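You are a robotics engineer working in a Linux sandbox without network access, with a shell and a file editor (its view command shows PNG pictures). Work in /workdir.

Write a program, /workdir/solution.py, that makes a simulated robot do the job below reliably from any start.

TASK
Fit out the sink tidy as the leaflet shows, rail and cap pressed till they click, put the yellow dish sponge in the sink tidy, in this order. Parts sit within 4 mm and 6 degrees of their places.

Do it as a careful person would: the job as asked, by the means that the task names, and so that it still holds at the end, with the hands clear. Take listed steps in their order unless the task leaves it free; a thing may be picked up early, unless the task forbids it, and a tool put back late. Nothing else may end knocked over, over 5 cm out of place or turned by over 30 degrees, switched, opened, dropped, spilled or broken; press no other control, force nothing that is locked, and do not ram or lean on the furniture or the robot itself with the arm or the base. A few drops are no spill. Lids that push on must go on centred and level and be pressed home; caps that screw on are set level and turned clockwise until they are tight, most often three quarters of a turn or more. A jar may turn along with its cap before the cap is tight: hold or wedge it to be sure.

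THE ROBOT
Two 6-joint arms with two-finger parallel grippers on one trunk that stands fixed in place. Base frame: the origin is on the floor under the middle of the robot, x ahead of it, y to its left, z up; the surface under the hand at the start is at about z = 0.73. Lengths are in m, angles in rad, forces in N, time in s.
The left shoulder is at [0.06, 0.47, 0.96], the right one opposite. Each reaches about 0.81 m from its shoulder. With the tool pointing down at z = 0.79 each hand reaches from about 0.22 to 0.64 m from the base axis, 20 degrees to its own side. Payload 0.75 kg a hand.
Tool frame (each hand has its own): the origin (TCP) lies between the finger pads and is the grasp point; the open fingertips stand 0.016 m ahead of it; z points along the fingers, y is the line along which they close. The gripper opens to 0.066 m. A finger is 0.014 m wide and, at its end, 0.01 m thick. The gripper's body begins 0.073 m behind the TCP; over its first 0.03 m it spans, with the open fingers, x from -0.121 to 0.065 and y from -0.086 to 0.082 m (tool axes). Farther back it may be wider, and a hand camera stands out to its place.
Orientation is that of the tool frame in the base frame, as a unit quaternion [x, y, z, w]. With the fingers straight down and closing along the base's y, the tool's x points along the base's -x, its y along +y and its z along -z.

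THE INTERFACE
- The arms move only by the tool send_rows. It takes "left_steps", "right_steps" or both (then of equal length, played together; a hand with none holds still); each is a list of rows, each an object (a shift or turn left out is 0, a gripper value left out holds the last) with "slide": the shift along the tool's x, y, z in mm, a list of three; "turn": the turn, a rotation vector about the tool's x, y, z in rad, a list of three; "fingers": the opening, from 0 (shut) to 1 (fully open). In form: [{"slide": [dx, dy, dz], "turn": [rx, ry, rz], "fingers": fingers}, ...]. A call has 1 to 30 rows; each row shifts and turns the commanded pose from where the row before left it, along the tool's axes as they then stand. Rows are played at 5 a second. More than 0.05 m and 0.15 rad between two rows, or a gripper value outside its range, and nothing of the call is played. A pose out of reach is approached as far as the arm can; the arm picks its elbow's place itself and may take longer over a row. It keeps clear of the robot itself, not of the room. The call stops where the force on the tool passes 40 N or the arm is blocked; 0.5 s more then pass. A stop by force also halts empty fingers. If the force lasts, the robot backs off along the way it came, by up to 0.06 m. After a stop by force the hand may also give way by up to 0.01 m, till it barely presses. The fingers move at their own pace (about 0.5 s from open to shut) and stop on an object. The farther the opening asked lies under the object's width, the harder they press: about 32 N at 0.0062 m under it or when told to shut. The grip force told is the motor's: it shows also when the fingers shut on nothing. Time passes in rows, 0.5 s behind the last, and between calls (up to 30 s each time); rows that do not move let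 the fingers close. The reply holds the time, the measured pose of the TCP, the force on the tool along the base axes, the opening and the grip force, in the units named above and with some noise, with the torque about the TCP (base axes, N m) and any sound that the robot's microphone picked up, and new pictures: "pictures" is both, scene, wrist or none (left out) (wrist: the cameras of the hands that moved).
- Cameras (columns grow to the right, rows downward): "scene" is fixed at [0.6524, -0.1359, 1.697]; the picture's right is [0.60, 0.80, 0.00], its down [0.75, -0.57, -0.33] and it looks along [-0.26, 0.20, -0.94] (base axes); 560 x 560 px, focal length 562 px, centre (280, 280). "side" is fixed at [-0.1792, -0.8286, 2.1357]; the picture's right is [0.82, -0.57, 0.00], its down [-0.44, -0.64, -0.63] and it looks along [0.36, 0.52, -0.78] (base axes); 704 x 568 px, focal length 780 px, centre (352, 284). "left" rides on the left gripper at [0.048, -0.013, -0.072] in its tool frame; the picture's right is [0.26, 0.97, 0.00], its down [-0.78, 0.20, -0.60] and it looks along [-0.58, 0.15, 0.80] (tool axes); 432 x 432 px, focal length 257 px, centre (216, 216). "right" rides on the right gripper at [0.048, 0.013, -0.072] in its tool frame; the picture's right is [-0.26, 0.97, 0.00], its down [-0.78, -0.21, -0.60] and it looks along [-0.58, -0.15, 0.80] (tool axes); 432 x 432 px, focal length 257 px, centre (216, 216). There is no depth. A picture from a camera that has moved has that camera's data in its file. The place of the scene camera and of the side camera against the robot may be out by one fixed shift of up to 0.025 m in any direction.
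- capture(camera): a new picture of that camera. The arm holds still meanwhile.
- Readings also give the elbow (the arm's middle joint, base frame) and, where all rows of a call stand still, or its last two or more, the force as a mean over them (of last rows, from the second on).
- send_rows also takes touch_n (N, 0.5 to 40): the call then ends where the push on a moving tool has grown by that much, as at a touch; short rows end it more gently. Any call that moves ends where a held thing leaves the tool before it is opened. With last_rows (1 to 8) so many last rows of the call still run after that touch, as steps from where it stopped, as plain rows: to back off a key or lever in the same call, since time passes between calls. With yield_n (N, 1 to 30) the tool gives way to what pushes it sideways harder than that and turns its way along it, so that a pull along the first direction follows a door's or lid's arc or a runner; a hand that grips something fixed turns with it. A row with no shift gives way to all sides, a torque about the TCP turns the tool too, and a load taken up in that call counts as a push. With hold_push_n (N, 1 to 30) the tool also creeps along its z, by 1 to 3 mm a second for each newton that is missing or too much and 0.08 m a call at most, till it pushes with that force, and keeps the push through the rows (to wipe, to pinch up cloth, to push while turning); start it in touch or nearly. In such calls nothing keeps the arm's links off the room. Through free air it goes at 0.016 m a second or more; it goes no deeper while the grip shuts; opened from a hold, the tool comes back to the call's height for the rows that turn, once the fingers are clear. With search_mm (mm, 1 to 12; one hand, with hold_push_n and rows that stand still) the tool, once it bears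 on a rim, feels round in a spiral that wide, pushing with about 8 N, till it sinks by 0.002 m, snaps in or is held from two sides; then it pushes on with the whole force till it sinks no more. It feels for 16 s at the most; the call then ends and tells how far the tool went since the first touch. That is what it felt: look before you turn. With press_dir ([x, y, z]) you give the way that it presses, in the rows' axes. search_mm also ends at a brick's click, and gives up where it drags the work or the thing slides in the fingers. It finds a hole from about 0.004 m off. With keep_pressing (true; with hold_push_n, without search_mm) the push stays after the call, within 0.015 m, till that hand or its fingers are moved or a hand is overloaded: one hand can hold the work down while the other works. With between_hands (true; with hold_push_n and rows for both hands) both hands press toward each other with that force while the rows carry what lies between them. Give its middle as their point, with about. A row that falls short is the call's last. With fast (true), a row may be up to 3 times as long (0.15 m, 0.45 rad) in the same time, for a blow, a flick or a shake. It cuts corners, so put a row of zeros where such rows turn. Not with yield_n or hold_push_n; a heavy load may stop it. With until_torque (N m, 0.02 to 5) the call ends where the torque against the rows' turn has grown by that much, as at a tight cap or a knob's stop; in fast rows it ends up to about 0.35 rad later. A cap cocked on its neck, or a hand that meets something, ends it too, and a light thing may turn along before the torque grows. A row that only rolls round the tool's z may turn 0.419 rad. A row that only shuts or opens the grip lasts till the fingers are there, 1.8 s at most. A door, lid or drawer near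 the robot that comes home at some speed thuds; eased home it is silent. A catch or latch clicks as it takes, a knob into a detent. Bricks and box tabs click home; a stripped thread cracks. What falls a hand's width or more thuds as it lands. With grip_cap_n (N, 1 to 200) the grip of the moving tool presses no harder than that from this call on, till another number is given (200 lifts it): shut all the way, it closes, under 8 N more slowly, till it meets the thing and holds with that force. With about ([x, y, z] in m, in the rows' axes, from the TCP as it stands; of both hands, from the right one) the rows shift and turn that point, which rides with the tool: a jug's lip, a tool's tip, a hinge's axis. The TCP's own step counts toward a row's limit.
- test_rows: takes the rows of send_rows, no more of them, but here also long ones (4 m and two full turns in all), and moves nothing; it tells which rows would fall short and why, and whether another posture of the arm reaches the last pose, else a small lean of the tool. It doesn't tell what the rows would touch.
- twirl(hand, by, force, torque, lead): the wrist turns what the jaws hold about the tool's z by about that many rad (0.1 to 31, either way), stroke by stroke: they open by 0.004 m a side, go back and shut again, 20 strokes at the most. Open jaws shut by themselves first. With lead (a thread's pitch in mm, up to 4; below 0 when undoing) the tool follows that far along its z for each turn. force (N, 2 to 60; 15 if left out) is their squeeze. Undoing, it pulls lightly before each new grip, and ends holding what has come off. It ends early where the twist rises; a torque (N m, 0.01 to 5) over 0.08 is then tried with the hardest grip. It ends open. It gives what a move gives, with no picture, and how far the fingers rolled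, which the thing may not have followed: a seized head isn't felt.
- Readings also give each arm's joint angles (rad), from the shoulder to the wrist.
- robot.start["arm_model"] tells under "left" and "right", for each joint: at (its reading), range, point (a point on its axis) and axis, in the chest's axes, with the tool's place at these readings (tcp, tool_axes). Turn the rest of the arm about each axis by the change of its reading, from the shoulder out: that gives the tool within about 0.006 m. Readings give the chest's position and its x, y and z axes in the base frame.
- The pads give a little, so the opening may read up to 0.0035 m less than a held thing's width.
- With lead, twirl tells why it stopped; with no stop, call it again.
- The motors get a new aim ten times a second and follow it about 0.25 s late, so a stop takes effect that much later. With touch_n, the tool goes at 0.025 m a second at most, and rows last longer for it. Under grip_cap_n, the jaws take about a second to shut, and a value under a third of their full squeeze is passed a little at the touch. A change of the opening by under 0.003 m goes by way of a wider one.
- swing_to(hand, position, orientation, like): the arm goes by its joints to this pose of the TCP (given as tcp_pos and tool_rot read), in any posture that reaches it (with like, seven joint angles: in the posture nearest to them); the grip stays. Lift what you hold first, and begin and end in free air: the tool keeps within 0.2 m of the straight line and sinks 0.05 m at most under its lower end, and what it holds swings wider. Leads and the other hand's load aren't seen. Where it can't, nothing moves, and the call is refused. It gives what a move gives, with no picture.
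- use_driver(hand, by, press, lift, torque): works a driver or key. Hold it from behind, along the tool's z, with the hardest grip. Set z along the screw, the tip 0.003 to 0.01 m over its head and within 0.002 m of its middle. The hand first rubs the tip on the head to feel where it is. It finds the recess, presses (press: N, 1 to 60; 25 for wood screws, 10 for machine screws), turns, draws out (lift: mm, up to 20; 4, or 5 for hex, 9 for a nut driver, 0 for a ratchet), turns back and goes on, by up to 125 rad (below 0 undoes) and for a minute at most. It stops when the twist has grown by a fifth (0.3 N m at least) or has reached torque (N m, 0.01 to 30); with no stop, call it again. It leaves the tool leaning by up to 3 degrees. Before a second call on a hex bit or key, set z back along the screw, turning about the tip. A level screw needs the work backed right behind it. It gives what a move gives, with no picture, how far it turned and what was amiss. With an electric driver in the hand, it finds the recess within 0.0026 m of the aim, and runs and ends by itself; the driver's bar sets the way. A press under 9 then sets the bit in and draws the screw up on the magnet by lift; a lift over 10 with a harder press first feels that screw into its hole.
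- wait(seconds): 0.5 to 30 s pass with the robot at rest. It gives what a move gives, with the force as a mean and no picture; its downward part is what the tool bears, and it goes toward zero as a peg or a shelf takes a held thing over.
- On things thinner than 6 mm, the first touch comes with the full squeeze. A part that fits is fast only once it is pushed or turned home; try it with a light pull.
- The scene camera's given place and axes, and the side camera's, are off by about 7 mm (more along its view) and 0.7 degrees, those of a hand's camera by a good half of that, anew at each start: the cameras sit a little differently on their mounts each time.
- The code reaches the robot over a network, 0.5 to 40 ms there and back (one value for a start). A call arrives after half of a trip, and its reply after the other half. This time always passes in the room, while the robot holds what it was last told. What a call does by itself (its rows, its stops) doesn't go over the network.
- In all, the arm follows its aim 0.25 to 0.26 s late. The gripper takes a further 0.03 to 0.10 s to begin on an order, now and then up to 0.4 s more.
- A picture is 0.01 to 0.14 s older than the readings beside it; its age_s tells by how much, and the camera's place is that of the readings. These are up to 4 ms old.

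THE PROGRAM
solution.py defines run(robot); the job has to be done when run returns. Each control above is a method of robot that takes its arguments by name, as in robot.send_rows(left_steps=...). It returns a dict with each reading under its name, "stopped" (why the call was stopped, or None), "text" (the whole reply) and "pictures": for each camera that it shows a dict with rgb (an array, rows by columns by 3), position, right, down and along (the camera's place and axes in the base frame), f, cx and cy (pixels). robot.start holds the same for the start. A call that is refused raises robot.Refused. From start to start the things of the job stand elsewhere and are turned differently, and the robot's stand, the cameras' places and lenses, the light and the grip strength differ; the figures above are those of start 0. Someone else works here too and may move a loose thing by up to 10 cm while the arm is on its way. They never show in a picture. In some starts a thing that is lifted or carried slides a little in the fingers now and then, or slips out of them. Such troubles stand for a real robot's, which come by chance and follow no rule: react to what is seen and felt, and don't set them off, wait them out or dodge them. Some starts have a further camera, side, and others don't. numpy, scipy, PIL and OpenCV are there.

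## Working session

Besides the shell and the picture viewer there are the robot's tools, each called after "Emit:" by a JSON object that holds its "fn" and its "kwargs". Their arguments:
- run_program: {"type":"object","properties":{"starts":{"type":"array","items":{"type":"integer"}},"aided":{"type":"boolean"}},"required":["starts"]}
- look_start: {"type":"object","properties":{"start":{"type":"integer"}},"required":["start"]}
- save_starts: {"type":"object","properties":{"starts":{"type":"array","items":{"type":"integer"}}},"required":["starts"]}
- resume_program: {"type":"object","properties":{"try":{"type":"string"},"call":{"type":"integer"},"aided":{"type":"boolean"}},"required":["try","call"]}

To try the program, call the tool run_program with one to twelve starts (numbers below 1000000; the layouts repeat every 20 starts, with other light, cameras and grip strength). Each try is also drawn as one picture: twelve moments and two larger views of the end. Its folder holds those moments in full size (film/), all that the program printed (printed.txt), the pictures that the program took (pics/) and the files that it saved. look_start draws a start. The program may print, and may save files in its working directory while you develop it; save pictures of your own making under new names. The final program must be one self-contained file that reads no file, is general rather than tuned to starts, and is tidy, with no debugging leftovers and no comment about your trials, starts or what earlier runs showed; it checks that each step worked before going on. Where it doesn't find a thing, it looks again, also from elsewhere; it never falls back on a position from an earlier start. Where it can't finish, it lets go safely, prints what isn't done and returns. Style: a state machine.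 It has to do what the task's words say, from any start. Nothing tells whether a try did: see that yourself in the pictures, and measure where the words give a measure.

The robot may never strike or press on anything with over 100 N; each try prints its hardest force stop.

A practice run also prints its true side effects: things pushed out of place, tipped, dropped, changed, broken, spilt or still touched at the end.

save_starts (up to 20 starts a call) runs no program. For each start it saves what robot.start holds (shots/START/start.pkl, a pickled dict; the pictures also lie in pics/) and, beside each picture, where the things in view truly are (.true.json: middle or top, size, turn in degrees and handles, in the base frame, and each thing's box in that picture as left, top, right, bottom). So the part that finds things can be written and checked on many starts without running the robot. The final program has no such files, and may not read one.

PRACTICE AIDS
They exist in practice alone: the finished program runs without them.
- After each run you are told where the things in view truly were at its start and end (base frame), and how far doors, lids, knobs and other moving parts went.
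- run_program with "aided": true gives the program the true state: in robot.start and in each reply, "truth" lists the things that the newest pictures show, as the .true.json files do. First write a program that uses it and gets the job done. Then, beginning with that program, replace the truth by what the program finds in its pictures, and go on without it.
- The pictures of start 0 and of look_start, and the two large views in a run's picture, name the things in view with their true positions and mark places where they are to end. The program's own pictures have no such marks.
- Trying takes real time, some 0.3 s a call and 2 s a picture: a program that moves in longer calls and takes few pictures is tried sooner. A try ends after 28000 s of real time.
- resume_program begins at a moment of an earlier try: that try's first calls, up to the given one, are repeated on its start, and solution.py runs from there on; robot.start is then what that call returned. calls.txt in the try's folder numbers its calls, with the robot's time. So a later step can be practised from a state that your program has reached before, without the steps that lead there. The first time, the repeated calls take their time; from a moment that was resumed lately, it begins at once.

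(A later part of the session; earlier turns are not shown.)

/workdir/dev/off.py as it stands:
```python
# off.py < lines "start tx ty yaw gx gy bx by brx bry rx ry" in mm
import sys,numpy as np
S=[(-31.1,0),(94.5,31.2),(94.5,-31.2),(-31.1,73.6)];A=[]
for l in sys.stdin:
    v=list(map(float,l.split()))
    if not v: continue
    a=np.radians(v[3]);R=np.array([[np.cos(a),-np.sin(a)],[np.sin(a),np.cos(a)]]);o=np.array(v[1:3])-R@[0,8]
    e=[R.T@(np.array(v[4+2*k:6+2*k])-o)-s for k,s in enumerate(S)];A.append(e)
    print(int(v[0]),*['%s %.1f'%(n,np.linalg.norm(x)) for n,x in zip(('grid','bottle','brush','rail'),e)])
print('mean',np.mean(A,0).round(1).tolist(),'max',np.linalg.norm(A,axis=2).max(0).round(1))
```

```bash
cd /workdir && cp -r src src_ctx11a && ./build final && cp solution.py final_v3.py && awk 'length>120' solution.py; grep -n "note\|# dev\|pickle\|open(\|truth\|import " solution.py; grep -n -i "start [0-9]\|trial\|earlier run\|layout\|TODO\|debug" solution.py; python3 -m pyflakes solution.py 2>&1 | head; sed -n 1,40p solution.py; grep -n "print(" solution.py; grep -n "#" solution.py | grep -v "# ----" | head -60
```

```text
2044 lines
8:import re
9:from collections import Counter
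10:from copy import deepcopy
11:from dataclasses import dataclass, replace
12:from functools import cached_property, lru_cache
13:from itertools import product
15:import cv2
16:import numpy as np
17:from scipy.ndimage import distance_transform_edt, map_coordinates, maximum_filter
18:from scipy.spatial import ConvexHull
19:from scipy.spatial.transform import Rotation
2000:        """Sees where the thing has come to stand, and notes whether its catch has held."""
877:        trials = np.vstack([best, random.choice(best, 500) + scale * random.normal(size=(500, 6))])
878:        moves, score, blur = (trials @ ways).reshape(len(trials), -1, 2), 0, max(1.0, 0.3 * scale * sigma)
885:        best = trials[np.argsort(0.02 * np.square(trials).sum(1) - score)[:8]]
python3.13: No module named pyflakes
"""Fits out the sink tidy (grid, rail, bottle, cap, brush) and puts the sponge in it.

The things are found by fitting their outlines in the pictures. One filter keeps their poses together with the flaws
of the arms and cameras, and the state machine Job, at the end of this file, takes, seats and checks one part after
another.
"""

import re
from collections import Counter
from copy import deepcopy
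from dataclasses import dataclass, replace
from functools import cached_property, lru_cache
from itertools import product

import cv2
import numpy as np
from scipy.ndimage import distance_transform_edt, map_coordinates, maximum_filter
from scipy.spatial import ConvexHull
from scipy.spatial.transform import Rotation

DEG = np.pi / 180
MM = 0.001
TABLE_Z = 0.73
UP = np.array([0.0, 0.0, 1.0])
HANDS = ("left", "right")
inv = np.linalg.inv
norm = np.linalg.norm


# ---------------------------------------------------------------- poses

def rot(v):
    return cv2.Rodrigues(np.asarray(v, float))[0]


def rotvec(T):
    return Rotation.from_matrix(T[:3, :3]).as_rotvec()


def pose(R=None, p=(0, 0, 0)):
1565:                print(f"{state.__name__} broke off: {error!r}")
1568:        print("Not done: " + ", ".join(left) if left else "The tidy is fitted out and the sponge is in it.")
2017:        print(f"The {self.step.name} is no longer in the fingers.")
1296:    T: np.ndarray       # the tool's pose in the thing's frame
1297:    width: float        # between the fingers
1298:    square: tuple       # the thing's axes that shut fingers turn square to the line along which they close
1299:    firm: bool          # good enough to seat the thing, not only to hand it over
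1321:    base: str           # the thing that it goes into or onto, or None for the table
1322:    seats: list         # (cost, pose on the base) when it is home
1325:    depth: float        # from first meeting the base to being home
1326:    play: float         # how well it has to be aimed
1328:    watched: tuple = ()     # points of it that its own hand's camera cannot see
```

Emit:
{"fn": "run_program", "kwargs": {"starts": [136,137,138,139,140,141,142,143,144,145,146,147], "aided": false}}

```text
start 136: the program ran to its end; ended at 535 s after 342 calls; force stops 0; side effects: none; picture: runs/035_start136/film.png
truly, at the start (base frame, m): sink tidy middle [0.374, -0.093, 0.748], turned -83.0 degrees; drain grid middle [0.571, -0.064, 0.76], turned -93.0 degrees; soap bottle middle [0.433, -0.279, 0.783], turned 11.0 degrees; pot brush middle [0.46, -0.44, 0.769], turned -166.0 degrees; cloth rail middle [0.577, -0.285, 0.799], turned -111.0 degrees; soap cap middle [0.441, -0.37, 0.743], turned -178.0 degrees; dish sponge middle [0.444, 0.185, 0.75]; sink tidy top [0.362, -0.063, 0.741], turned -83.0 degrees; steel bowl middle [0.449, 0.226, 0.767], turned -98.0 degrees; dish sponge middle [0.455, 0.268, 0.75]; rail block middle [0.577, -0.285, 0.75], turned -111.0 degrees
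truly, at the end (base frame, m): sink tidy middle [0.374, -0.093, 0.748], turned -83.0 degrees; drain grid middle [0.362, -0.062, 0.765], turned -83.0 degrees; soap bottle middle [0.408, -0.184, 0.788], turned -11.0 degrees; pot brush middle [0.346, -0.19, 0.774], turned -75.0 degrees; cloth rail middle [0.435, -0.054, 0.799], turned -83.0 degrees; soap cap middle [0.408, -0.184, 0.846], turned -103.0 degrees; dish sponge middle [0.363, -0.062, 0.757]; sink tidy top [0.362, -0.063, 0.741], turned -83.0 degrees; dish sponge middle [0.455, 0.268, 0.75]; steel bowl middle [0.449, 0.226, 0.767], turned -98.0 degrees
The tidy is fitted out and the sponge is in it.

start 137: the program ran to its end; ended at 660 s after 393 calls; force stops 0; side effects: none; picture: runs/035_start137/film.png
truly, at the start (base frame, m): sink tidy middle [0.339, 0.004, 0.748], turned -101.0 degrees; drain grid middle [0.52, 0.064, 0.76], turned -88.0 degrees; soap bottle middle [0.352, -0.235, 0.783], turned -166.0 degrees; pot brush middle [0.673, -0.169, 0.769], turned -127.0 degrees; cloth rail middle [0.536, -0.176, 0.799], turned -79.0 degrees; soap cap middle [0.409, -0.304, 0.743], turned -16.0 degrees; dish sponge middle [0.384, 0.336, 0.75]; sink tidy top [0.337, 0.036, 0.741], turned -101.0 degrees; steel bowl middle [0.386, 0.378, 0.767], turned -92.0 degrees; dish sponge middle [0.387, 0.42, 0.75]; leaflet middle [0.701, 0.101, 0.863], turned -91.0 degrees; rail block middle [0.536, -0.176, 0.75], turned -79.0 degrees
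truly, at the end (base frame, m): sink tidy middle [0.34, 0.004, 0.748], turned -101.0 degrees; drain grid middle [0.337, 0.035, 0.765], turned -101.0 degrees; soap bottle middle [0.345, -0.092, 0.788], turned -180.0 degrees; pot brush middle [0.284, -0.082, 0.774], turned -153.0 degrees; cloth rail middle [0.409, 0.022, 0.799], turned -101.0 degrees; soap cap middle [0.345, -0.092, 0.846], turned 109.0 degrees; dish sponge middle [0.34, 0.038, 0.757]; sink tidy top [0.337, 0.036, 0.741], turned -101.0 degrees; dish sponge middle [0.387, 0.42, 0.75]; steel bowl middle [0.386, 0.378, 0.767], turned -92.0 degrees
The tidy is fitted out and the sponge is in it.

start 138: the program ran to its end; ended at 616 s after 376 calls; force stops 0; side effects: none; picture: runs/035_start138/film.png
truly, at the start (base frame, m): sink tidy middle [0.294, 0.054, 0.748], turned -96.0 degrees; drain grid middle [0.485, 0.145, 0.76], turned -102.0 degrees; soap bottle middle [0.333, -0.196, 0.783], turned -83.0 degrees; pot brush middle [0.313, -0.275, 0.769], turned 167.0 degrees; cloth rail middle [0.454, -0.093, 0.799], turned -84.0 degrees; soap cap middle [0.219, -0.162, 0.743], turned 135.0 degrees; dish sponge middle [0.335, 0.382, 0.75]; sink tidy top [0.289, 0.086, 0.741], turned -96.0 degrees; rail block middle [0.454, -0.093, 0.75], turned -84.0 degrees; steel bowl middle [0.336, 0.424, 0.767], turned -92.0 degrees; leaflet middle [0.676, 0.228, 0.863], turned -89.0 degrees; dish sponge middle [0.338, 0.466, 0.75]
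truly, at the end (base frame, m): sink tidy middle [0.295, 0.056, 0.748], turned -96.0 degrees; drain grid middle [0.29, 0.087, 0.765], turned 84.0 degrees; soap bottle middle [0.307, -0.039, 0.788], turned 77.0 degrees; pot brush middle [0.246, -0.034, 0.774], turned -156.0 degrees; cloth rail middle [0.363, 0.08, 0.799], turned -96.0 degrees; soap cap middle [0.307, -0.039, 0.846], turned 107.0 degrees; dish sponge middle [0.286, 0.1, 0.757]; sink tidy top [0.29, 0.088, 0.741], turned -96.0 degrees; steel bowl middle [0.336, 0.424, 0.767], turned -92.0 degrees; dish sponge middle [0.338, 0.466, 0.75]
The tidy is fitted out and the sponge is in it.

start 139: the program ran to its end; ended at 712 s after 416 calls; force stops 0; side effects: none; picture: runs/035_start139/film.png
truly, at the start (base frame, m): sink tidy middle [0.442, -0.051, 0.748], turned 104.0 degrees; drain grid middle [0.619, 0.04, 0.76], turned -90.0 degrees; soap bottle middle [0.473, -0.282, 0.783], turned 40.0 degrees; pot brush middle [0.381, -0.279, 0.769], turned 173.0 degrees; cloth rail middle [0.639, -0.209, 0.799], turned -99.0 degrees; soap cap middle [0.565, -0.261, 0.743], turned 177.0 degrees; dish sponge middle [0.519, 0.256, 0.75]; sink tidy top [0.457, -0.079, 0.741], turned 104.0 degrees; rail block middle [0.639, -0.209, 0.75], turned -99.0 degrees; steel bowl middle [0.513, 0.298, 0.767], turned -82.0 degrees; dish sponge middle [0.507, 0.34, 0.75]
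truly, at the end (base frame, m): sink tidy middle [0.442, -0.051, 0.748], turned 104.0 degrees; drain grid middle [0.457, -0.079, 0.765], turned -76.0 degrees; soap bottle middle [0.397, 0.036, 0.788], turned -20.0 degrees; pot brush middle [0.456, 0.051, 0.774], turned -9.0 degrees; cloth rail middle [0.386, -0.097, 0.799], turned -76.0 degrees; soap cap middle [0.397, 0.036, 0.846], turned -92.0 degrees; dish sponge middle [0.453, -0.063, 0.757]; sink tidy top [0.457, -0.079, 0.741], turned 104.0 degrees; dish sponge middle [0.507, 0.34, 0.75]; steel bowl middle [0.513, 0.298, 0.767], turned -82.0 degrees
The tidy is fitted out and the sponge is in it.

start 140: the program ran to its end; ended at 596 s after 371 calls; force stops 0; side effects: none; picture: runs/035_start140/film.png
truly, at the start (base frame, m): sink tidy middle [0.382, 0.051, 0.748], turned -88.0 degrees; drain grid middle [0.56, 0.046, 0.76], turned -83.0 degrees; soap bottle middle [0.382, -0.184, 0.783], turned -16.0 degrees; pot brush middle [0.382, -0.292, 0.769], turned -169.0 degrees; cloth rail middle [0.514, -0.19, 0.799], turned -60.0 degrees; soap cap middle [0.299, -0.135, 0.743], turned 103.0 degrees; dish sponge middle [0.455, 0.321, 0.75]; sink tidy top [0.373, 0.081, 0.741], turned -88.0 degrees; rail block middle [0.514, -0.19, 0.75], turned -60.0 degrees; steel bowl middle [0.454, 0.363, 0.767], turned -89.0 degrees
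truly, at the end (base frame, m): sink tidy middle [0.382, 0.05, 0.748], turned -88.0 degrees; drain grid middle [0.372, 0.081, 0.765], turned -88.0 degrees; soap bottle middle [0.408, -0.044, 0.788], turned -102.0 degrees; pot brush middle [0.346, -0.046, 0.774], turned 53.0 degrees; cloth rail middle [0.446, 0.083, 0.799], turned -88.0 degrees; soap cap middle [0.408, -0.044, 0.846], turned 160.0 degrees; dish sponge middle [0.369, 0.081, 0.757]; sink tidy top [0.373, 0.081, 0.741], turned -88.0 degrees; dish sponge middle [0.453, 0.405, 0.75]; steel bowl middle [0.454, 0.363, 0.767], turned -89.0 degrees
The tidy is fitted out and the sponge is in it.

start 141: the program ran to its end; ended at 634 s after 400 calls; force stops 0; side effects: none; picture: runs/035_start141/film.png
truly, at the start (base frame, m): sink tidy middle [0.383, -0.138, 0.748], turned -86.0 degrees; drain grid middle [0.585, -0.045, 0.76], turned 85.0 degrees; soap bottle middle [0.319, -0.343, 0.783], turned 93.0 degrees; pot brush middle [0.514, -0.234, 0.769], turned -104.0 degrees; cloth rail middle [0.603, -0.346, 0.799], turned -93.0 degrees; soap cap middle [0.515, -0.441, 0.743], turned 4.0 degrees; dish sponge middle [0.436, 0.163, 0.75]; sink tidy top [0.373, -0.108, 0.741], turned -86.0 degrees; steel bowl middle [0.432, 0.205, 0.767], turned -83.0 degrees; dish sponge middle [0.427, 0.246, 0.75]; rail block middle [0.603, -0.346, 0.75], turned -93.0 degrees; leaflet middle [0.779, -0.057, 0.863], turned -91.0 degrees
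truly, at the end (base frame, m): sink tidy middle [0.383, -0.138, 0.748], turned -86.0 degrees; drain grid middle [0.372, -0.107, 0.765], turned 94.0 degrees; soap bottle middle [0.411, -0.231, 0.788], turned -63.0 degrees; pot brush middle [0.35, -0.237, 0.774], turned 118.0 degrees; cloth rail middle [0.446, -0.103, 0.799], turned -86.0 degrees; soap cap middle [0.411, -0.231, 0.846], turned -81.0 degrees; dish sponge middle [0.37, -0.097, 0.757]; sink tidy top [0.373, -0.108, 0.741], turned -86.0 degrees; dish sponge middle [0.427, 0.246, 0.75]; steel bowl middle [0.432, 0.205, 0.767], turned -83.0 degrees
The brush is no longer in the fingers.
The brush is no longer in the fingers.
The tidy is fitted out and the sponge is in it.

start 142: the program ran to its end; ended at 588 s after 367 calls; force stops 0; side effects: none; picture: runs/035_start142/film.png
truly, at the start (base frame, m): sink tidy middle [0.353, 0.044, 0.748], turned -94.0 degrees; drain grid middle [0.519, 0.09, 0.76], turned -90.0 degrees; soap bottle middle [0.287, -0.173, 0.783], turned -168.0 degrees; pot brush middle [0.666, -0.216, 0.769], turned -129.0 degrees; cloth rail middle [0.513, -0.187, 0.799], turned -68.0 degrees; soap cap middle [0.313, -0.318, 0.743], turned -173.0 degrees; dish sponge middle [0.403, 0.328, 0.75]; sink tidy top [0.348, 0.076, 0.741], turned -94.0 degrees; rail block middle [0.513, -0.187, 0.75], turned -68.0 degrees; steel bowl middle [0.393, 0.369, 0.767], turned -77.0 degrees; dish sponge middle [0.384, 0.41, 0.75]; leaflet middle [0.699, 0.116, 0.863], turned -87.0 degrees
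truly, at the end (base frame, m): sink tidy middle [0.353, 0.044, 0.748], turned -94.0 degrees; drain grid middle [0.347, 0.075, 0.765], turned -94.0 degrees; soap bottle middle [0.368, -0.052, 0.788], turned -25.0 degrees; pot brush middle [0.307, -0.047, 0.774], turned -143.0 degrees; cloth rail middle [0.421, 0.07, 0.799], turned -95.0 degrees; soap cap middle [0.368, -0.052, 0.846], turned -22.0 degrees; dish sponge middle [0.345, 0.074, 0.757]; sink tidy top [0.348, 0.076, 0.741], turned -94.0 degrees; dish sponge middle [0.384, 0.41, 0.75]; steel bowl middle [0.393, 0.369, 0.767], turned -77.0 degrees
The tidy is fitted out and the sponge is in it.

start 143: the program ran to its end; ended at 609 s after 383 calls; force stops 0; side effects: none; picture: runs/035_start143/film.png
truly, at the start (base frame, m): sink tidy middle [0.4, -0.126, 0.748], turned -88.0 degrees; drain grid middle [0.569, -0.06, 0.76], turned -90.0 degrees; soap bottle middle [0.433, -0.405, 0.783], turned -99.0 degrees; pot brush middle [0.593, -0.445, 0.769], turned 23.0 degrees; cloth rail middle [0.593, -0.273, 0.799], turned -85.0 degrees; soap cap middle [0.293, -0.305, 0.743], turned -60.0 degrees; dish sponge middle [0.411, 0.149, 0.75]; sink tidy top [0.39, -0.096, 0.741], turned -88.0 degrees; steel bowl middle [0.412, 0.191, 0.767], turned -92.0 degrees; dish sponge middle [0.413, 0.233, 0.75]; leaflet middle [0.748, 0.063, 0.863], turned -87.0 degrees; rail block middle [0.593, -0.273, 0.75], turned -85.0 degrees
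truly, at the end (base frame, m): sink tidy middle [0.4, -0.126, 0.748], turned -88.0 degrees; drain grid middle [0.389, -0.095, 0.765], turned -87.0 degrees; soap bottle middle [0.427, -0.219, 0.788], turned -100.0 degrees; pot brush middle [0.364, -0.223, 0.774], turned -174.0 degrees; cloth rail middle [0.464, -0.092, 0.799], turned -87.0 degrees; soap cap middle [0.426, -0.219, 0.846], turned -118.0 degrees; dish sponge middle [0.394, -0.095, 0.757]; sink tidy top [0.39, -0.096, 0.741], turned -88.0 degrees; dish sponge middle [0.413, 0.233, 0.75]; steel bowl middle [0.412, 0.191, 0.767], turned -92.0 degrees
The tidy is fitted out and the sponge is in it.

start 144: the program ran to its end; ended at 625 s after 390 calls; force stops 0; side effects: none; picture: runs/035_start144/film.png
truly, at the start (base frame, m): sink tidy middle [0.383, 0.049, 0.748], turned -92.0 degrees; drain grid middle [0.569, 0.072, 0.76], turned -85.0 degrees; soap bottle middle [0.372, -0.169, 0.783], turned 101.0 degrees; pot brush middle [0.425, -0.251, 0.769], turned 81.0 degrees; cloth rail middle [0.582, -0.196, 0.799], turned -94.0 degrees; soap cap middle [0.45, -0.136, 0.743], turned 138.0 degrees; dish sponge middle [0.452, 0.307, 0.75]; sink tidy top [0.377, 0.081, 0.741], turned -92.0 degrees; rail block middle [0.582, -0.196, 0.75], turned -94.0 degrees; steel bowl middle [0.443, 0.348, 0.767], turned -78.0 degrees; dish sponge middle [0.434, 0.389, 0.75]
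truly, at the end (base frame, m): sink tidy middle [0.383, 0.049, 0.748], turned -93.0 degrees; drain grid middle [0.377, 0.079, 0.765], turned -92.0 degrees; soap bottle middle [0.401, -0.049, 0.788], turned 50.0 degrees; pot brush middle [0.339, -0.045, 0.774], turned -159.0 degrees; cloth rail middle [0.449, 0.077, 0.799], turned -92.0 degrees; soap cap middle [0.401, -0.049, 0.846], turned 139.0 degrees; dish sponge middle [0.378, 0.08, 0.757]; sink tidy top [0.376, 0.08, 0.741], turned -93.0 degrees; dish sponge middle [0.434, 0.389, 0.75]; steel bowl middle [0.443, 0.348, 0.767], turned -78.0 degrees
The tidy is fitted out and the sponge is in it.

start 145: the program ran to its end; ended at 544 s after 341 calls; force stops 0; side effects: none; picture: runs/035_start145/film.png
truly, at the start (base frame, m): sink tidy middle [0.438, 0.106, 0.748], turned -101.0 degrees; drain grid middle [0.616, 0.149, 0.76], turned -92.0 degrees; soap bottle middle [0.414, -0.144, 0.783], turned -69.0 degrees; pot brush middle [0.546, -0.158, 0.769], turned -59.0 degrees; cloth rail middle [0.648, -0.159, 0.799], turned -85.0 degrees; soap cap middle [0.496, -0.236, 0.743], turned 14.0 degrees; dish sponge middle [0.491, 0.381, 0.75]; sink tidy top [0.435, 0.138, 0.741], turned -101.0 degrees; steel bowl middle [0.493, 0.423, 0.767], turned -92.0 degrees; dish sponge middle [0.494, 0.465, 0.75]
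truly, at the end (base frame, m): sink tidy middle [0.438, 0.107, 0.748], turned -101.0 degrees; drain grid middle [0.434, 0.139, 0.765], turned -101.0 degrees; soap bottle middle [0.443, 0.009, 0.788], turned 101.0 degrees; pot brush middle [0.381, 0.021, 0.774], turned -40.0 degrees; cloth rail middle [0.508, 0.125, 0.799], turned -101.0 degrees; soap cap middle [0.443, 0.009, 0.846], turned -44.0 degrees; dish sponge middle [0.432, 0.139, 0.757]; sink tidy top [0.435, 0.139, 0.741], turned -101.0 degrees; steel bowl middle [0.493, 0.423, 0.767], turned -92.0 degrees; dish sponge middle [0.494, 0.465, 0.75]
The tidy is fitted out and the sponge is in it.

start 146: the program ran to its end; ended at 511 s after 327 calls; force stops 0; side effects: none; picture: runs/035_start146/film.png
truly, at the start (base frame, m): sink tidy middle [0.415, -0.053, 0.748], turned -87.0 degrees; drain grid middle [0.588, -0.034, 0.76], turned -94.0 degrees; soap bottle middle [0.425, -0.305, 0.783], turned 136.0 degrees; pot brush middle [0.454, -0.397, 0.769], turned 148.0 degrees; cloth rail middle [0.608, -0.257, 0.799], turned -81.0 degrees; soap cap middle [0.521, -0.344, 0.743], turned -174.0 degrees; dish sponge middle [0.496, 0.205, 0.75]; sink tidy top [0.405, -0.023, 0.741], turned -87.0 degrees; steel bowl middle [0.501, 0.247, 0.767], turned -97.0 degrees; dish sponge middle [0.506, 0.288, 0.75]; rail block middle [0.608, -0.257, 0.75], turned -81.0 degrees
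truly, at the end (base frame, m): sink tidy middle [0.415, -0.053, 0.748], turned -87.0 degrees; drain grid middle [0.406, -0.023, 0.765], turned -87.0 degrees; soap bottle middle [0.443, -0.148, 0.788], turned 30.0 degrees; pot brush middle [0.38, -0.151, 0.774], turned -173.0 degrees; cloth rail middle [0.479, -0.019, 0.799], turned -87.0 degrees; soap cap middle [0.443, -0.148, 0.846], turned -4.0 degrees; dish sponge middle [0.408, -0.025, 0.757]; sink tidy top [0.405, -0.023, 0.741], turned -87.0 degrees; dish sponge middle [0.506, 0.288, 0.75]; steel bowl middle [0.501, 0.247, 0.767], turned -97.0 degrees
The tidy is fitted out and the sponge is in it.

start 147: the program ran to its end; ended at 583 s after 368 calls; force stops 0; side effects: none; picture: runs/035_start147/film.png
truly, at the start (base frame, m): sink tidy middle [0.326, 0.044, 0.748], turned -88.0 degrees; drain grid middle [0.494, 0.039, 0.76], turned -85.0 degrees; soap bottle middle [0.321, -0.273, 0.783], turned -24.0 degrees; pot brush middle [0.407, -0.176, 0.769], turned -119.0 degrees; cloth rail middle [0.523, -0.227, 0.799], turned -88.0 degrees; soap cap middle [0.405, -0.251, 0.743], turned -20.0 degrees; dish sponge middle [0.382, 0.306, 0.75]; sink tidy top [0.317, 0.074, 0.741], turned -88.0 degrees; rail block middle [0.523, -0.227, 0.75], turned -88.0 degrees; steel bowl middle [0.388, 0.348, 0.767], turned -99.0 degrees; dish sponge middle [0.395, 0.389, 0.75]
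truly, at the end (base frame, m): sink tidy middle [0.326, 0.044, 0.748], turned -88.0 degrees; drain grid middle [0.317, 0.074, 0.765], turned -88.0 degrees; soap bottle middle [0.353, -0.05, 0.788], turned 9.0 degrees; pot brush middle [0.291, -0.053, 0.774], turned -135.0 degrees; cloth rail middle [0.39, 0.077, 0.799], turned -88.0 degrees; soap cap middle [0.353, -0.05, 0.846], turned -169.0 degrees; dish sponge middle [0.319, 0.077, 0.757]; sink tidy top [0.317, 0.074, 0.741], turned -88.0 degrees; dish sponge middle [0.395, 0.389, 0.75]; steel bowl middle [0.388, 0.348, 0.767], turned -99.0 degrees; rail block middle [0.523, -0.227, 0.75], turned -88.0 degrees
The tidy is fitted out and the sponge is in it.
```

```bash
cd /workdir && cmp solution.py final_v3.py && echo same && python3 dev/off.py <<'E'
136 374 -93 -83 362 -62 408 -184 346 -190 435 -54
137 340 4 -101 337 35 345 -92 284 -82 409 22
138 295 56 -96 290 87 307 -39 246 -34 363 80
139 442 -51 104 457 -79 397 36 456 51 386 -97
140 382 50 -88 372 81 408 -44 346 -46 446 83
141 383 -138 -86 372 -107 411 -231 350 -237 446 -103
142 353 44 -94 347 75 368 -52 307 -47 421 70
143 400 -126 -88 389 -95 427 -219 364 -223 464 -92
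144 383 49 -93 377 79 401 -49 339 -45 449 77
145 438 107 -101 434 139 443 9 381 21 508 125
146 415 -53 -87 406 -23 443 -148 380 -151 479 -19
147 326 44 -88 317 74 353 -50 291 -53 390 77
E
ls runs/035_start141; cat runs/035_start141/printed.txt; head -5 runs/035_start141/calls.txt; for s in 136 137 138 139 140 141 142 143 144 145 146 147; do echo $s $(grep -o -i "snap\|thud\|pop\b" runs/035_start$s/calls.txt | sort | uniq -c); done
```

```text
same
136 grid 1.1 bottle 0.5 brush 1.7 rail 0.3
137 grid 1.5 bottle 1.2 brush 0.9 rail 1.3
138 grid 0.8 bottle 1.8 brush 0.2 rail 0.5
139 grid 0.4 bottle 1.0 brush 1.4 rail 0.1
140 grid 0.9 bottle 0.6 brush 0.2 rail 0.6
141 grid 1.0 bottle 1.8 brush 2.1 rail 0.7
142 grid 0.6 bottle 1.6 brush 0.6 rail 0.6
143 grid 1.9 bottle 0.8 brush 1.2 rail 0.8
144 grid 1.5 bottle 2.4 brush 1.7 rail 1.2
145 grid 2.1 bottle 0.8 brush 0.9 rail 0.3
146 grid 0.9 bottle 1.8 brush 1.8 rail 0.5
147 grid 0.8 bottle 0.6 brush 1.5 rail 0.6
mean [[0.3, -0.5], [0.3, -0.4], [0.7, -0.0], [0.1, -0.4]] max [2.1 2.4 2.1 1.3]
calls.txt
film
film.png
pics
printed.txt
solution.py
The brush is no longer in the fingers.
The brush is no longer in the fingers.
The tidy is fitted out and the sponge is in it.
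1 2.6 s swing_to
2 4.2 s swing_to
3 5.2 s wait
4 5.2 s capture
5 5.2 s capture
136
137
138
139
140
141
142
143
144
145
146
147
```

View /workdir/runs/035_start141/film.png

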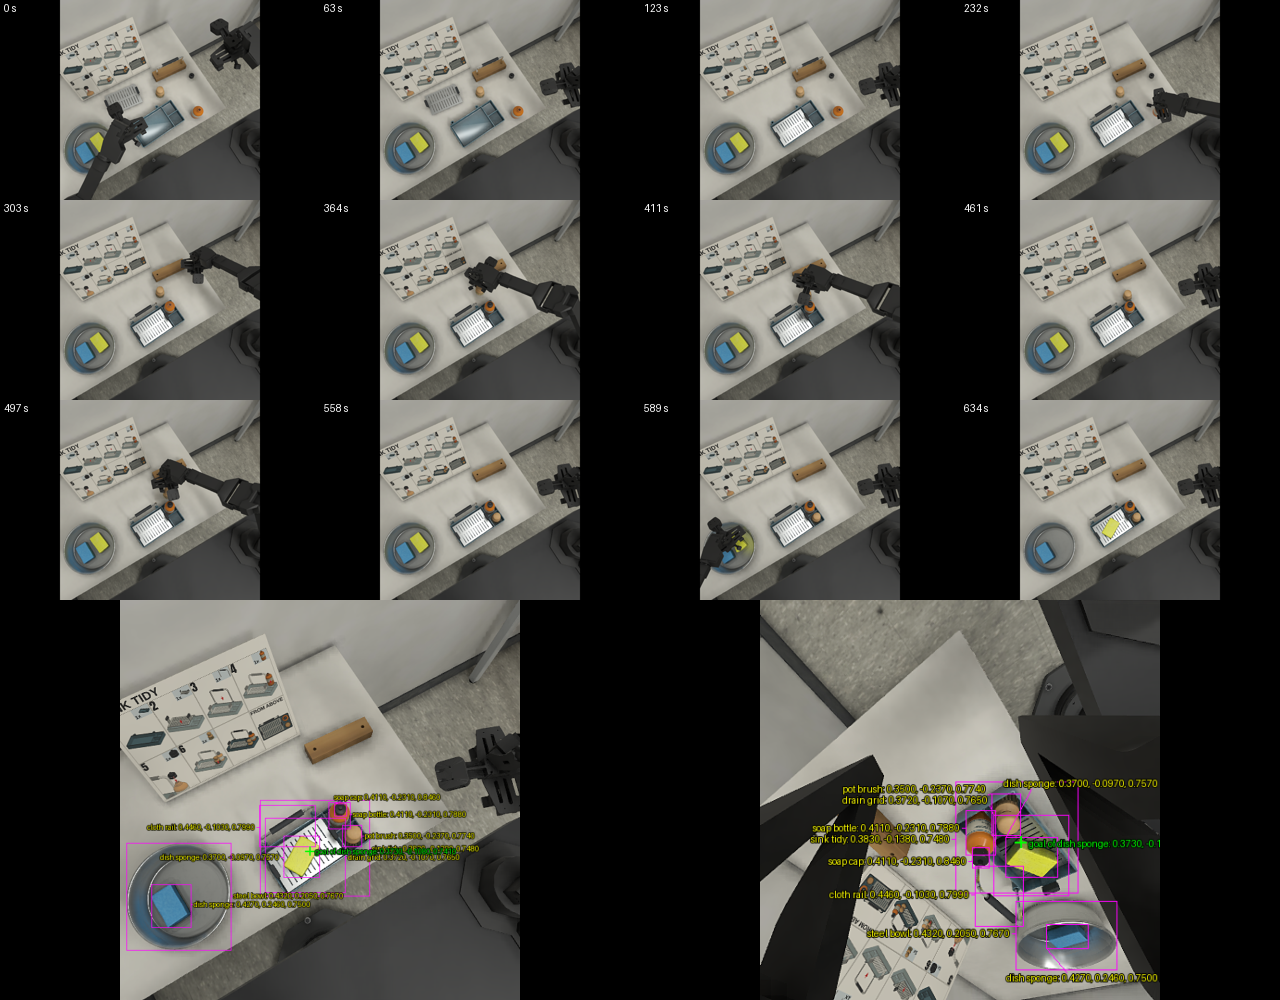

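Emit:
{"fn": "run_program", "kwargs": {"starts": [148,149,150,151,152,153,154,155,156,157,158,159], "aided": false}}

```text
start 148: the program ran to its end; ended at 539 s after 348 calls; force stops 0; side effects: none; picture: runs/036_start148/film.png
truly, at the start (base frame, m): sink tidy middle [0.381, -0.093, 0.748], turned -80.0 degrees; drain grid middle [0.562, -0.057, 0.76], turned -85.0 degrees; soap bottle middle [0.353, -0.367, 0.783], turned 55.0 degrees; pot brush middle [0.316, -0.287, 0.769], turned 97.0 degrees; cloth rail middle [0.571, -0.293, 0.799], turned -54.0 degrees; soap cap middle [0.386, -0.446, 0.743], turned 162.0 degrees; dish sponge middle [0.471, 0.167, 0.75]; sink tidy top [0.367, -0.064, 0.741], turned -80.0 degrees; steel bowl middle [0.462, 0.208, 0.767], turned -79.0 degrees; dish sponge middle [0.454, 0.249, 0.75]; rail block middle [0.571, -0.293, 0.75], turned -54.0 degrees
truly, at the end (base frame, m): sink tidy middle [0.381, -0.093, 0.748], turned -80.0 degrees; drain grid middle [0.367, -0.064, 0.765], turned -80.0 degrees; soap bottle middle [0.42, -0.181, 0.788], turned 111.0 degrees; pot brush middle [0.36, -0.194, 0.774], turned -44.0 degrees; cloth rail middle [0.44, -0.051, 0.799], turned 101.0 degrees; soap cap middle [0.42, -0.181, 0.846], turned 3.0 degrees; dish sponge middle [0.369, -0.066, 0.757]; sink tidy top [0.367, -0.064, 0.741], turned -80.0 degrees; dish sponge middle [0.454, 0.249, 0.75]; steel bowl middle [0.462, 0.208, 0.767], turned -79.0 degrees; rail block middle [0.571, -0.293, 0.75], turned -54.0 degrees
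The tidy is fitted out and the sponge is in it.

start 149: the program ran to its end; ended at 680 s after 430 calls; force stops 0; side effects: none; picture: runs/036_start149/film.png
truly, at the start (base frame, m): sink tidy middle [0.371, -0.144, 0.748], turned -90.0 degrees; drain grid middle [0.538, -0.061, 0.76], turned -90.0 degrees; soap bottle middle [0.281, -0.367, 0.783], turned 80.0 degrees; pot brush middle [0.465, -0.365, 0.769], turned 14.0 degrees; cloth rail middle [0.571, -0.279, 0.799], turned -93.0 degrees; soap cap middle [0.356, -0.348, 0.743], turned 103.0 degrees; dish sponge middle [0.408, 0.147, 0.75]; sink tidy top [0.362, -0.113, 0.741], turned -90.0 degrees; steel bowl middle [0.403, 0.189, 0.767], turned -83.0 degrees; dish sponge middle [0.399, 0.23, 0.75]; rail block middle [0.571, -0.279, 0.75], turned -93.0 degrees; leaflet middle [0.728, -0.044, 0.863], turned -89.0 degrees
truly, at the end (base frame, m): sink tidy middle [0.371, -0.144, 0.748], turned -90.0 degrees; drain grid middle [0.362, -0.114, 0.765], turned -90.0 degrees; soap bottle middle [0.395, -0.239, 0.788], turned -22.0 degrees; pot brush middle [0.332, -0.238, 0.774], turned -30.0 degrees; cloth rail middle [0.436, -0.113, 0.799], turned -90.0 degrees; soap cap middle [0.395, -0.239, 0.846], turned -98.0 degrees; dish sponge middle [0.36, -0.101, 0.757]; sink tidy top [0.362, -0.113, 0.741], turned -90.0 degrees; dish sponge middle [0.399, 0.23, 0.75]; steel bowl middle [0.403, 0.189, 0.767], turned -83.0 degrees
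The grid is no longer in the fingers.
The tidy is fitted out and the sponge is in it.

start 150: the program ran to its end; ended at 570 s after 367 calls; force stops 0; side effects: none; picture: runs/036_start150/film.png
truly, at the start (base frame, m): sink tidy middle [0.448, -0.055, 0.748], turned -91.0 degrees; drain grid middle [0.614, 0.027, 0.76], turned -97.0 degrees; soap bottle middle [0.433, -0.291, 0.783], turned 15.0 degrees; pot brush middle [0.537, -0.307, 0.769], turned -164.0 degrees; cloth rail middle [0.638, -0.26, 0.799], turned -77.0 degrees; soap cap middle [0.622, -0.111, 0.743], turned -147.0 degrees; dish sponge middle [0.544, 0.244, 0.75]; sink tidy top [0.44, -0.024, 0.741], turned -91.0 degrees
truly, at the end (base frame, m): sink tidy middle [0.448, -0.055, 0.748], turned -91.0 degrees; drain grid middle [0.441, -0.025, 0.765], turned -91.0 degrees; soap bottle middle [0.468, -0.15, 0.788], turned -14.0 degrees; pot brush middle [0.406, -0.148, 0.774], turned -72.0 degrees; cloth rail middle [0.514, -0.026, 0.799], turned -91.0 degrees; soap cap middle [0.468, -0.15, 0.846], turned -90.0 degrees; dish sponge middle [0.443, -0.023, 0.757]; sink tidy top [0.44, -0.024, 0.741], turned -91.0 degrees; dish sponge middle [0.547, 0.328, 0.75]; steel bowl middle [0.546, 0.286, 0.767], turned -92.0 degrees
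The tidy is fitted out and the sponge is in it.

start 151: the program ran to its end; ended at 662 s after 402 calls; force stops 0; side effects: none; picture: runs/036_start151/film.png
truly, at the start (base frame, m): sink tidy middle [0.34, -0.084, 0.748], turned 76.0 degrees; drain grid middle [0.53, -0.029, 0.76], turned 90.0 degrees; soap bottle middle [0.396, -0.289, 0.783], turned -134.0 degrees; pot brush middle [0.274, -0.308, 0.769], turned -162.0 degrees; cloth rail middle [0.56, -0.25, 0.799], turned -86.0 degrees; soap cap middle [0.484, -0.357, 0.743], turned -122.0 degrees; dish sponge middle [0.422, 0.204, 0.75]; sink tidy top [0.34, -0.116, 0.741], turned 76.0 degrees; steel bowl middle [0.415, 0.246, 0.767], turned -80.0 degrees; dish sponge middle [0.408, 0.287, 0.75]; rail block middle [0.56, -0.25, 0.75], turned -86.0 degrees; leaflet middle [0.722, 0.012, 0.863], turned -89.0 degrees
truly, at the end (base frame, m): sink tidy middle [0.34, -0.084, 0.748], turned 76.0 degrees; drain grid middle [0.341, -0.116, 0.765], turned 76.0 degrees; soap bottle middle [0.342, 0.014, 0.788], turned 135.0 degrees; pot brush middle [0.402, -0.003, 0.774], turned 174.0 degrees; cloth rail middle [0.269, -0.098, 0.799], turned 76.0 degrees; soap cap middle [0.342, 0.014, 0.846], turned -113.0 degrees; dish sponge middle [0.344, -0.101, 0.757]; sink tidy top [0.34, -0.116, 0.741], turned 76.0 degrees; dish sponge middle [0.408, 0.287, 0.75]; steel bowl middle [0.415, 0.246, 0.767], turned -80.0 degrees; rail block middle [0.56, -0.25, 0.75], turned -86.0 degrees
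The tidy is fitted out and the sponge is in it.

start 152: the program ran to its end; ended at 576 s after 377 calls; force stops 0; side effects: none; picture: runs/036_start152/film.png
truly, at the start (base frame, m): sink tidy middle [0.414, -0.085, 0.748], turned -93.0 degrees; drain grid middle [0.577, -0.051, 0.76], turned -87.0 degrees; soap bottle middle [0.345, -0.29, 0.783], turned 103.0 degrees; pot brush middle [0.427, -0.441, 0.769], turned -56.0 degrees; cloth rail middle [0.58, -0.361, 0.799], turned -85.0 degrees; soap cap middle [0.386, -0.365, 0.743], turned -49.0 degrees; dish sponge middle [0.445, 0.192, 0.75]; sink tidy top [0.407, -0.053, 0.741], turned -93.0 degrees; steel bowl middle [0.438, 0.234, 0.767], turned -81.0 degrees; dish sponge middle [0.432, 0.275, 0.75]; rail block middle [0.58, -0.361, 0.75], turned -85.0 degrees
truly, at the end (base frame, m): sink tidy middle [0.414, -0.085, 0.748], turned -93.0 degrees; drain grid middle [0.406, -0.053, 0.765], turned -92.0 degrees; soap bottle middle [0.431, -0.183, 0.788], turned -101.0 degrees; pot brush middle [0.37, -0.177, 0.774], turned -24.0 degrees; cloth rail middle [0.481, -0.057, 0.799], turned -93.0 degrees; soap cap middle [0.431, -0.183, 0.846], turned 3.0 degrees; dish sponge middle [0.408, -0.054, 0.757]; sink tidy top [0.407, -0.053, 0.741], turned -93.0 degrees; dish sponge middle [0.432, 0.275, 0.75]; steel bowl middle [0.438, 0.234, 0.767], turned -81.0 degrees; rail block middle [0.58, -0.361, 0.75], turned -85.0 degrees
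The bottle is no longer in the fingers.
The tidy is fitted out and the sponge is in it.

start 153: the program ran to its end; ended at 575 s after 355 calls; force stops 0; side effects: none; picture: runs/036_start153/film.png
truly, at the start (base frame, m): sink tidy middle [0.308, -0.002, 0.748], turned -89.0 degrees; drain grid middle [0.473, 0.061, 0.76], turned -90.0 degrees; soap bottle middle [0.268, -0.224, 0.783], turned -82.0 degrees; pot brush middle [0.354, -0.226, 0.769], turned 133.0 degrees; cloth rail middle [0.476, -0.255, 0.799], turned -91.0 degrees; soap cap middle [0.228, -0.325, 0.743], turned -137.0 degrees; dish sponge middle [0.335, 0.262, 0.75]; sink tidy top [0.299, 0.029, 0.741], turned -89.0 degrees; steel bowl middle [0.338, 0.304, 0.767], turned -95.0 degrees; leaflet middle [0.646, 0.034, 0.863], turned -90.0 degrees; dish sponge middle [0.342, 0.346, 0.75]; rail block middle [0.476, -0.255, 0.75], turned -91.0 degrees
truly, at the end (base frame, m): sink tidy middle [0.308, -0.002, 0.748], turned -89.0 degrees; drain grid middle [0.299, 0.029, 0.765], turned -89.0 degrees; soap bottle middle [0.332, -0.095, 0.788], turned -7.0 degrees; pot brush middle [0.27, -0.098, 0.774], turned 168.0 degrees; cloth rail middle [0.373, 0.03, 0.799], turned -89.0 degrees; soap cap middle [0.332, -0.095, 0.846], turned -154.0 degrees; dish sponge middle [0.302, 0.029, 0.757]; sink tidy top [0.299, 0.029, 0.741], turned -89.0 degrees; dish sponge middle [0.342, 0.346, 0.75]; steel bowl middle [0.338, 0.304, 0.767], turned -95.0 degrees; rail block middle [0.476, -0.255, 0.75], turned -91.0 degrees
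The tidy is fitted out and the sponge is in it.

start 154: the program ran to its end; ended at 733 s after 457 calls; force stops 0; side effects: none; picture: runs/036_start154/film.png
truly, at the start (base frame, m): sink tidy middle [0.409, -0.003, 0.748], turned 86.0 degrees; drain grid middle [0.568, 0.055, 0.76], turned -90.0 degrees; soap bottle middle [0.436, -0.3, 0.783], turned 162.0 degrees; pot brush middle [0.331, -0.201, 0.769], turned 92.0 degrees; cloth rail middle [0.579, -0.164, 0.799], turned -80.0 degrees; soap cap middle [0.405, -0.194, 0.743], turned 112.0 degrees; dish sponge middle [0.478, 0.321, 0.75]; sink tidy top [0.415, -0.035, 0.741], turned 86.0 degrees; rail block middle [0.579, -0.164, 0.75], turned -80.0 degrees; steel bowl middle [0.471, 0.362, 0.767], turned -80.0 degrees; dish sponge middle [0.464, 0.404, 0.75]
truly, at the end (base frame, m): sink tidy middle [0.409, -0.003, 0.748], turned 86.0 degrees; drain grid middle [0.415, -0.034, 0.765], turned -94.0 degrees; soap bottle middle [0.394, 0.095, 0.788], turned -102.0 degrees; pot brush middle [0.456, 0.089, 0.774], turned -110.0 degrees; cloth rail middle [0.342, -0.029, 0.799], turned -94.0 degrees; soap cap middle [0.394, 0.095, 0.846], turned 8.0 degrees; dish sponge middle [0.412, -0.019, 0.757]; sink tidy top [0.415, -0.035, 0.741], turned 86.0 degrees; dish sponge middle [0.464, 0.404, 0.75]; steel bowl middle [0.471, 0.362, 0.767], turned -80.0 degrees
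The tidy is fitted out and the sponge is in it.

start 155: the program ran to its end; ended at 584 s after 369 calls; force stops 0; side effects: none; picture: runs/036_start155/film.png
truly, at the start (base frame, m): sink tidy middle [0.342, -0.043, 0.748], turned -95.0 degrees; drain grid middle [0.519, -0.031, 0.76], turned -91.0 degrees; soap bottle middle [0.305, -0.281, 0.783], turned 164.0 degrees; pot brush middle [0.392, -0.287, 0.769], turned -144.0 degrees; cloth rail middle [0.543, -0.308, 0.799], turned -93.0 degrees; soap cap middle [0.354, -0.368, 0.743], turned 136.0 degrees; dish sponge middle [0.395, 0.24, 0.75]; sink tidy top [0.336, -0.011, 0.741], turned -95.0 degrees; rail block middle [0.543, -0.308, 0.75], turned -93.0 degrees; steel bowl middle [0.385, 0.28, 0.767], turned -76.0 degrees; dish sponge middle [0.375, 0.321, 0.75]
truly, at the end (base frame, m): sink tidy middle [0.342, -0.043, 0.748], turned -95.0 degrees; drain grid middle [0.337, -0.011, 0.765], turned -96.0 degrees; soap bottle middle [0.355, -0.139, 0.788], turned -92.0 degrees; pot brush middle [0.293, -0.133, 0.774], turned -122.0 degrees; cloth rail middle [0.41, -0.018, 0.799], turned -95.0 degrees; soap cap middle [0.355, -0.139, 0.846], turned -151.0 degrees; dish sponge middle [0.338, 0.002, 0.757]; sink tidy top [0.337, -0.011, 0.741], turned -95.0 degrees; dish sponge middle [0.375, 0.321, 0.75]; steel bowl middle [0.385, 0.28, 0.767], turned -76.0 degrees; rail block middle [0.542, -0.308, 0.75], turned -93.0 degrees
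The tidy is fitted out and the sponge is in it.

start 156: the program ran to its end; ended at 536 s after 336 calls; force stops 0; side effects: none; picture: runs/036_start156/film.png
truly, at the start (base frame, m): sink tidy middle [0.374, -0.093, 0.748], turned -83.0 degrees; drain grid middle [0.571, -0.065, 0.76], turned -93.0 degrees; soap bottle middle [0.433, -0.279, 0.783], turned 11.0 degrees; pot brush middle [0.46, -0.44, 0.769], turned -166.0 degrees; cloth rail middle [0.577, -0.285, 0.799], turned -111.0 degrees; soap cap middle [0.441, -0.37, 0.743], turned -178.0 degrees; dish sponge middle [0.444, 0.184, 0.75]; sink tidy top [0.362, -0.063, 0.741], turned -83.0 degrees; steel bowl middle [0.449, 0.226, 0.767], turned -98.0 degrees; rail block middle [0.577, -0.285, 0.75], turned -111.0 degrees; dish sponge middle [0.455, 0.268, 0.75]
truly, at the end (base frame, m): sink tidy middle [0.374, -0.093, 0.748], turned -83.0 degrees; drain grid middle [0.361, -0.062, 0.765], turned -84.0 degrees; soap bottle middle [0.408, -0.184, 0.788], turned -43.0 degrees; pot brush middle [0.346, -0.191, 0.774], turned -174.0 degrees; cloth rail middle [0.435, -0.054, 0.799], turned -83.0 degrees; soap cap middle [0.408, -0.184, 0.846], turned 83.0 degrees; dish sponge middle [0.364, -0.063, 0.757]; sink tidy top [0.362, -0.063, 0.741], turned -83.0 degrees; dish sponge middle [0.455, 0.268, 0.75]; steel bowl middle [0.449, 0.226, 0.767], turned -98.0 degrees
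The tidy is fitted out and the sponge is in it.

start 157: the program ran to its end; ended at 699 s after 439 calls; force stops 0; side effects: none; picture: runs/036_start157/film.png
truly, at the start (base frame, m): sink tidy middle [0.339, 0.004, 0.748], turned -101.0 degrees; drain grid middle [0.52, 0.064, 0.76], turned -88.0 degrees; soap bottle middle [0.352, -0.235, 0.783], turned -166.0 degrees; pot brush middle [0.673, -0.169, 0.769], turned -127.0 degrees; cloth rail middle [0.536, -0.176, 0.799], turned -79.0 degrees; soap cap middle [0.409, -0.304, 0.743], turned -16.0 degrees; dish sponge middle [0.384, 0.336, 0.75]; sink tidy top [0.337, 0.036, 0.741], turned -101.0 degrees; steel bowl middle [0.386, 0.378, 0.767], turned -92.0 degrees; dish sponge middle [0.387, 0.42, 0.75]; leaflet middle [0.701, 0.101, 0.863], turned -91.0 degrees
truly, at the end (base frame, m): sink tidy middle [0.341, 0.006, 0.748], turned -100.0 degrees; drain grid middle [0.337, 0.038, 0.765], turned -101.0 degrees; soap bottle middle [0.348, -0.091, 0.788], turned -177.0 degrees; pot brush middle [0.285, -0.08, 0.774], turned -60.0 degrees; cloth rail middle [0.411, 0.024, 0.799], turned -100.0 degrees; soap cap middle [0.348, -0.091, 0.846], turned 142.0 degrees; dish sponge middle [0.338, 0.039, 0.757]; sink tidy top [0.338, 0.038, 0.741], turned -100.0 degrees; dish sponge middle [0.387, 0.42, 0.75]; steel bowl middle [0.386, 0.378, 0.767], turned -92.0 degrees
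The tidy is fitted out and the sponge is in it.

start 158: the program ran to its end; ended at 614 s after 384 calls; force stops 0; side effects: none; picture: runs/036_start158/film.png
truly, at the start (base frame, m): sink tidy middle [0.294, 0.054, 0.748], turned -96.0 degrees; drain grid middle [0.485, 0.145, 0.76], turned -102.0 degrees; soap bottle middle [0.333, -0.196, 0.783], turned -83.0 degrees; pot brush middle [0.313, -0.275, 0.769], turned 167.0 degrees; cloth rail middle [0.454, -0.093, 0.799], turned -84.0 degrees; soap cap middle [0.219, -0.162, 0.743], turned 135.0 degrees; dish sponge middle [0.335, 0.382, 0.75]; sink tidy top [0.289, 0.086, 0.741], turned -96.0 degrees; steel bowl middle [0.336, 0.424, 0.767], turned -92.0 degrees; leaflet middle [0.676, 0.228, 0.863], turned -89.0 degrees; dish sponge middle [0.338, 0.466, 0.75]; rail block middle [0.454, -0.093, 0.75], turned -84.0 degrees
truly, at the end (base frame, m): sink tidy middle [0.295, 0.056, 0.748], turned -96.0 degrees; drain grid middle [0.291, 0.087, 0.765], turned 84.0 degrees; soap bottle middle [0.306, -0.04, 0.788], turned 58.0 degrees; pot brush middle [0.248, -0.034, 0.774], turned -158.0 degrees; cloth rail middle [0.363, 0.079, 0.799], turned -96.0 degrees; soap cap middle [0.306, -0.04, 0.846], turned -112.0 degrees; dish sponge middle [0.291, 0.087, 0.757]; sink tidy top [0.29, 0.087, 0.741], turned -96.0 degrees; steel bowl middle [0.336, 0.424, 0.767], turned -92.0 degrees; dish sponge middle [0.338, 0.466, 0.75]
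The tidy is fitted out and the sponge is in it.

start 159: the program ran to its end; ended at 747 s after 444 calls; force stops 0; side effects: none; picture: runs/036_start159/film.png
truly, at the start (base frame, m): sink tidy middle [0.442, -0.051, 0.748], turned 104.0 degrees; drain grid middle [0.619, 0.04, 0.76], turned -90.0 degrees; soap bottle middle [0.473, -0.281, 0.783], turned 40.0 degrees; pot brush middle [0.381, -0.278, 0.769], turned 173.0 degrees; cloth rail middle [0.639, -0.209, 0.799], turned -99.0 degrees; soap cap middle [0.565, -0.26, 0.743], turned 177.0 degrees; dish sponge middle [0.519, 0.257, 0.75]; sink tidy top [0.457, -0.079, 0.741], turned 104.0 degrees; steel bowl middle [0.513, 0.298, 0.767], turned -82.0 degrees; dish sponge middle [0.507, 0.34, 0.75]; rail block middle [0.639, -0.209, 0.75], turned -99.0 degrees
truly, at the end (base frame, m): sink tidy middle [0.442, -0.051, 0.748], turned 104.0 degrees; drain grid middle [0.457, -0.079, 0.765], turned -76.0 degrees; soap bottle middle [0.396, 0.036, 0.788], turned -19.0 degrees; pot brush middle [0.456, 0.05, 0.774], turned 3.0 degrees; cloth rail middle [0.386, -0.097, 0.799], turned -76.0 degrees; soap cap middle [0.396, 0.036, 0.846], turned -153.0 degrees; dish sponge middle [0.452, -0.063, 0.757]; sink tidy top [0.457, -0.079, 0.741], turned 104.0 degrees; dish sponge middle [0.507, 0.34, 0.75]; steel bowl middle [0.513, 0.298, 0.767], turned -82.0 degrees
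The tidy is fitted out and the sponge is in it.
```

```bash
cd /workdir && cmp solution.py final_v3.py && cmp solution.py runs/036_start159/solution.py && echo same && python3 dev/off.py <<'E'
148 381 -93 -80 367 -64 420 -181 360 -194 440 -51
149 371 -144 -90 362 -114 395 -239 332 -238 436 -113
150 448 -55 -91 441 -25 468 -150 406 -148 514 -26
151 340 -84 76 341 -116 342 14 402 -3 269 -98
152 414 -85 -93 406 -53 431 -183 370 -177 481 -57
153 308 -2 -89 299 29 332 -95 270 -98 373 30
154 409 -3 86 415 -34 394 95 456 89 342 -29
155 342 -43 -95 337 -11 355 -139 293 -133 410 -18
156 374 -93 -83 361 -62 408 -184 346 -191 435 -54
157 341 6 -100 337 38 348 -91 285 -80 411 24
158 295 56 -96 291 87 306 -40 248 -34 363 79
159 442 -51 104 457 -79 396 36 456 50 386 -97
E
grep -H "no longer\|Not done\|broke" runs/035_*/printed.txt runs/036_*/printed.txt
```

```text
same
148 grid 0.8 bottle 1.1 brush 1.6 rail 0.2
149 grid 1.5 bottle 0.9 brush 0.5 rail 0.6
150 grid 1.3 bottle 1.6 brush 1.4 rail 1.0
151 grid 0.8 bottle 1.8 brush 1.6 rail 0.4
152 grid 1.7 bottle 2.7 brush 0.3 rail 0.4
153 grid 0.5 bottle 1.4 brush 0.9 rail 0.2
154 grid 0.6 bottle 2.6 brush 1.4 rail 0.8
155 grid 0.4 bottle 1.9 brush 1.9 rail 0.3
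156 grid 1.7 bottle 0.5 brush 0.8 rail 0.3
157 grid 1.5 bottle 0.6 brush 1.0 rail 1.2
158 grid 1.0 bottle 2.2 brush 1.9 rail 1.2
159 grid 0.4 bottle 1.1 brush 1.2 rail 0.1
mean [[0.2, -0.5], [0.4, -0.8], [-0.1, -0.3], [0.3, -0.2]] max [1.7 2.7 1.9 1.2]
runs/035_start141/printed.txt:The brush is no longer in the fingers.
runs/035_start141/printed.txt:The brush is no longer in the fingers.
runs/036_start149/printed.txt:The grid is no longer in the fingers.
runs/036_start152/printed.txt:The bottle is no longer in the fingers.
```

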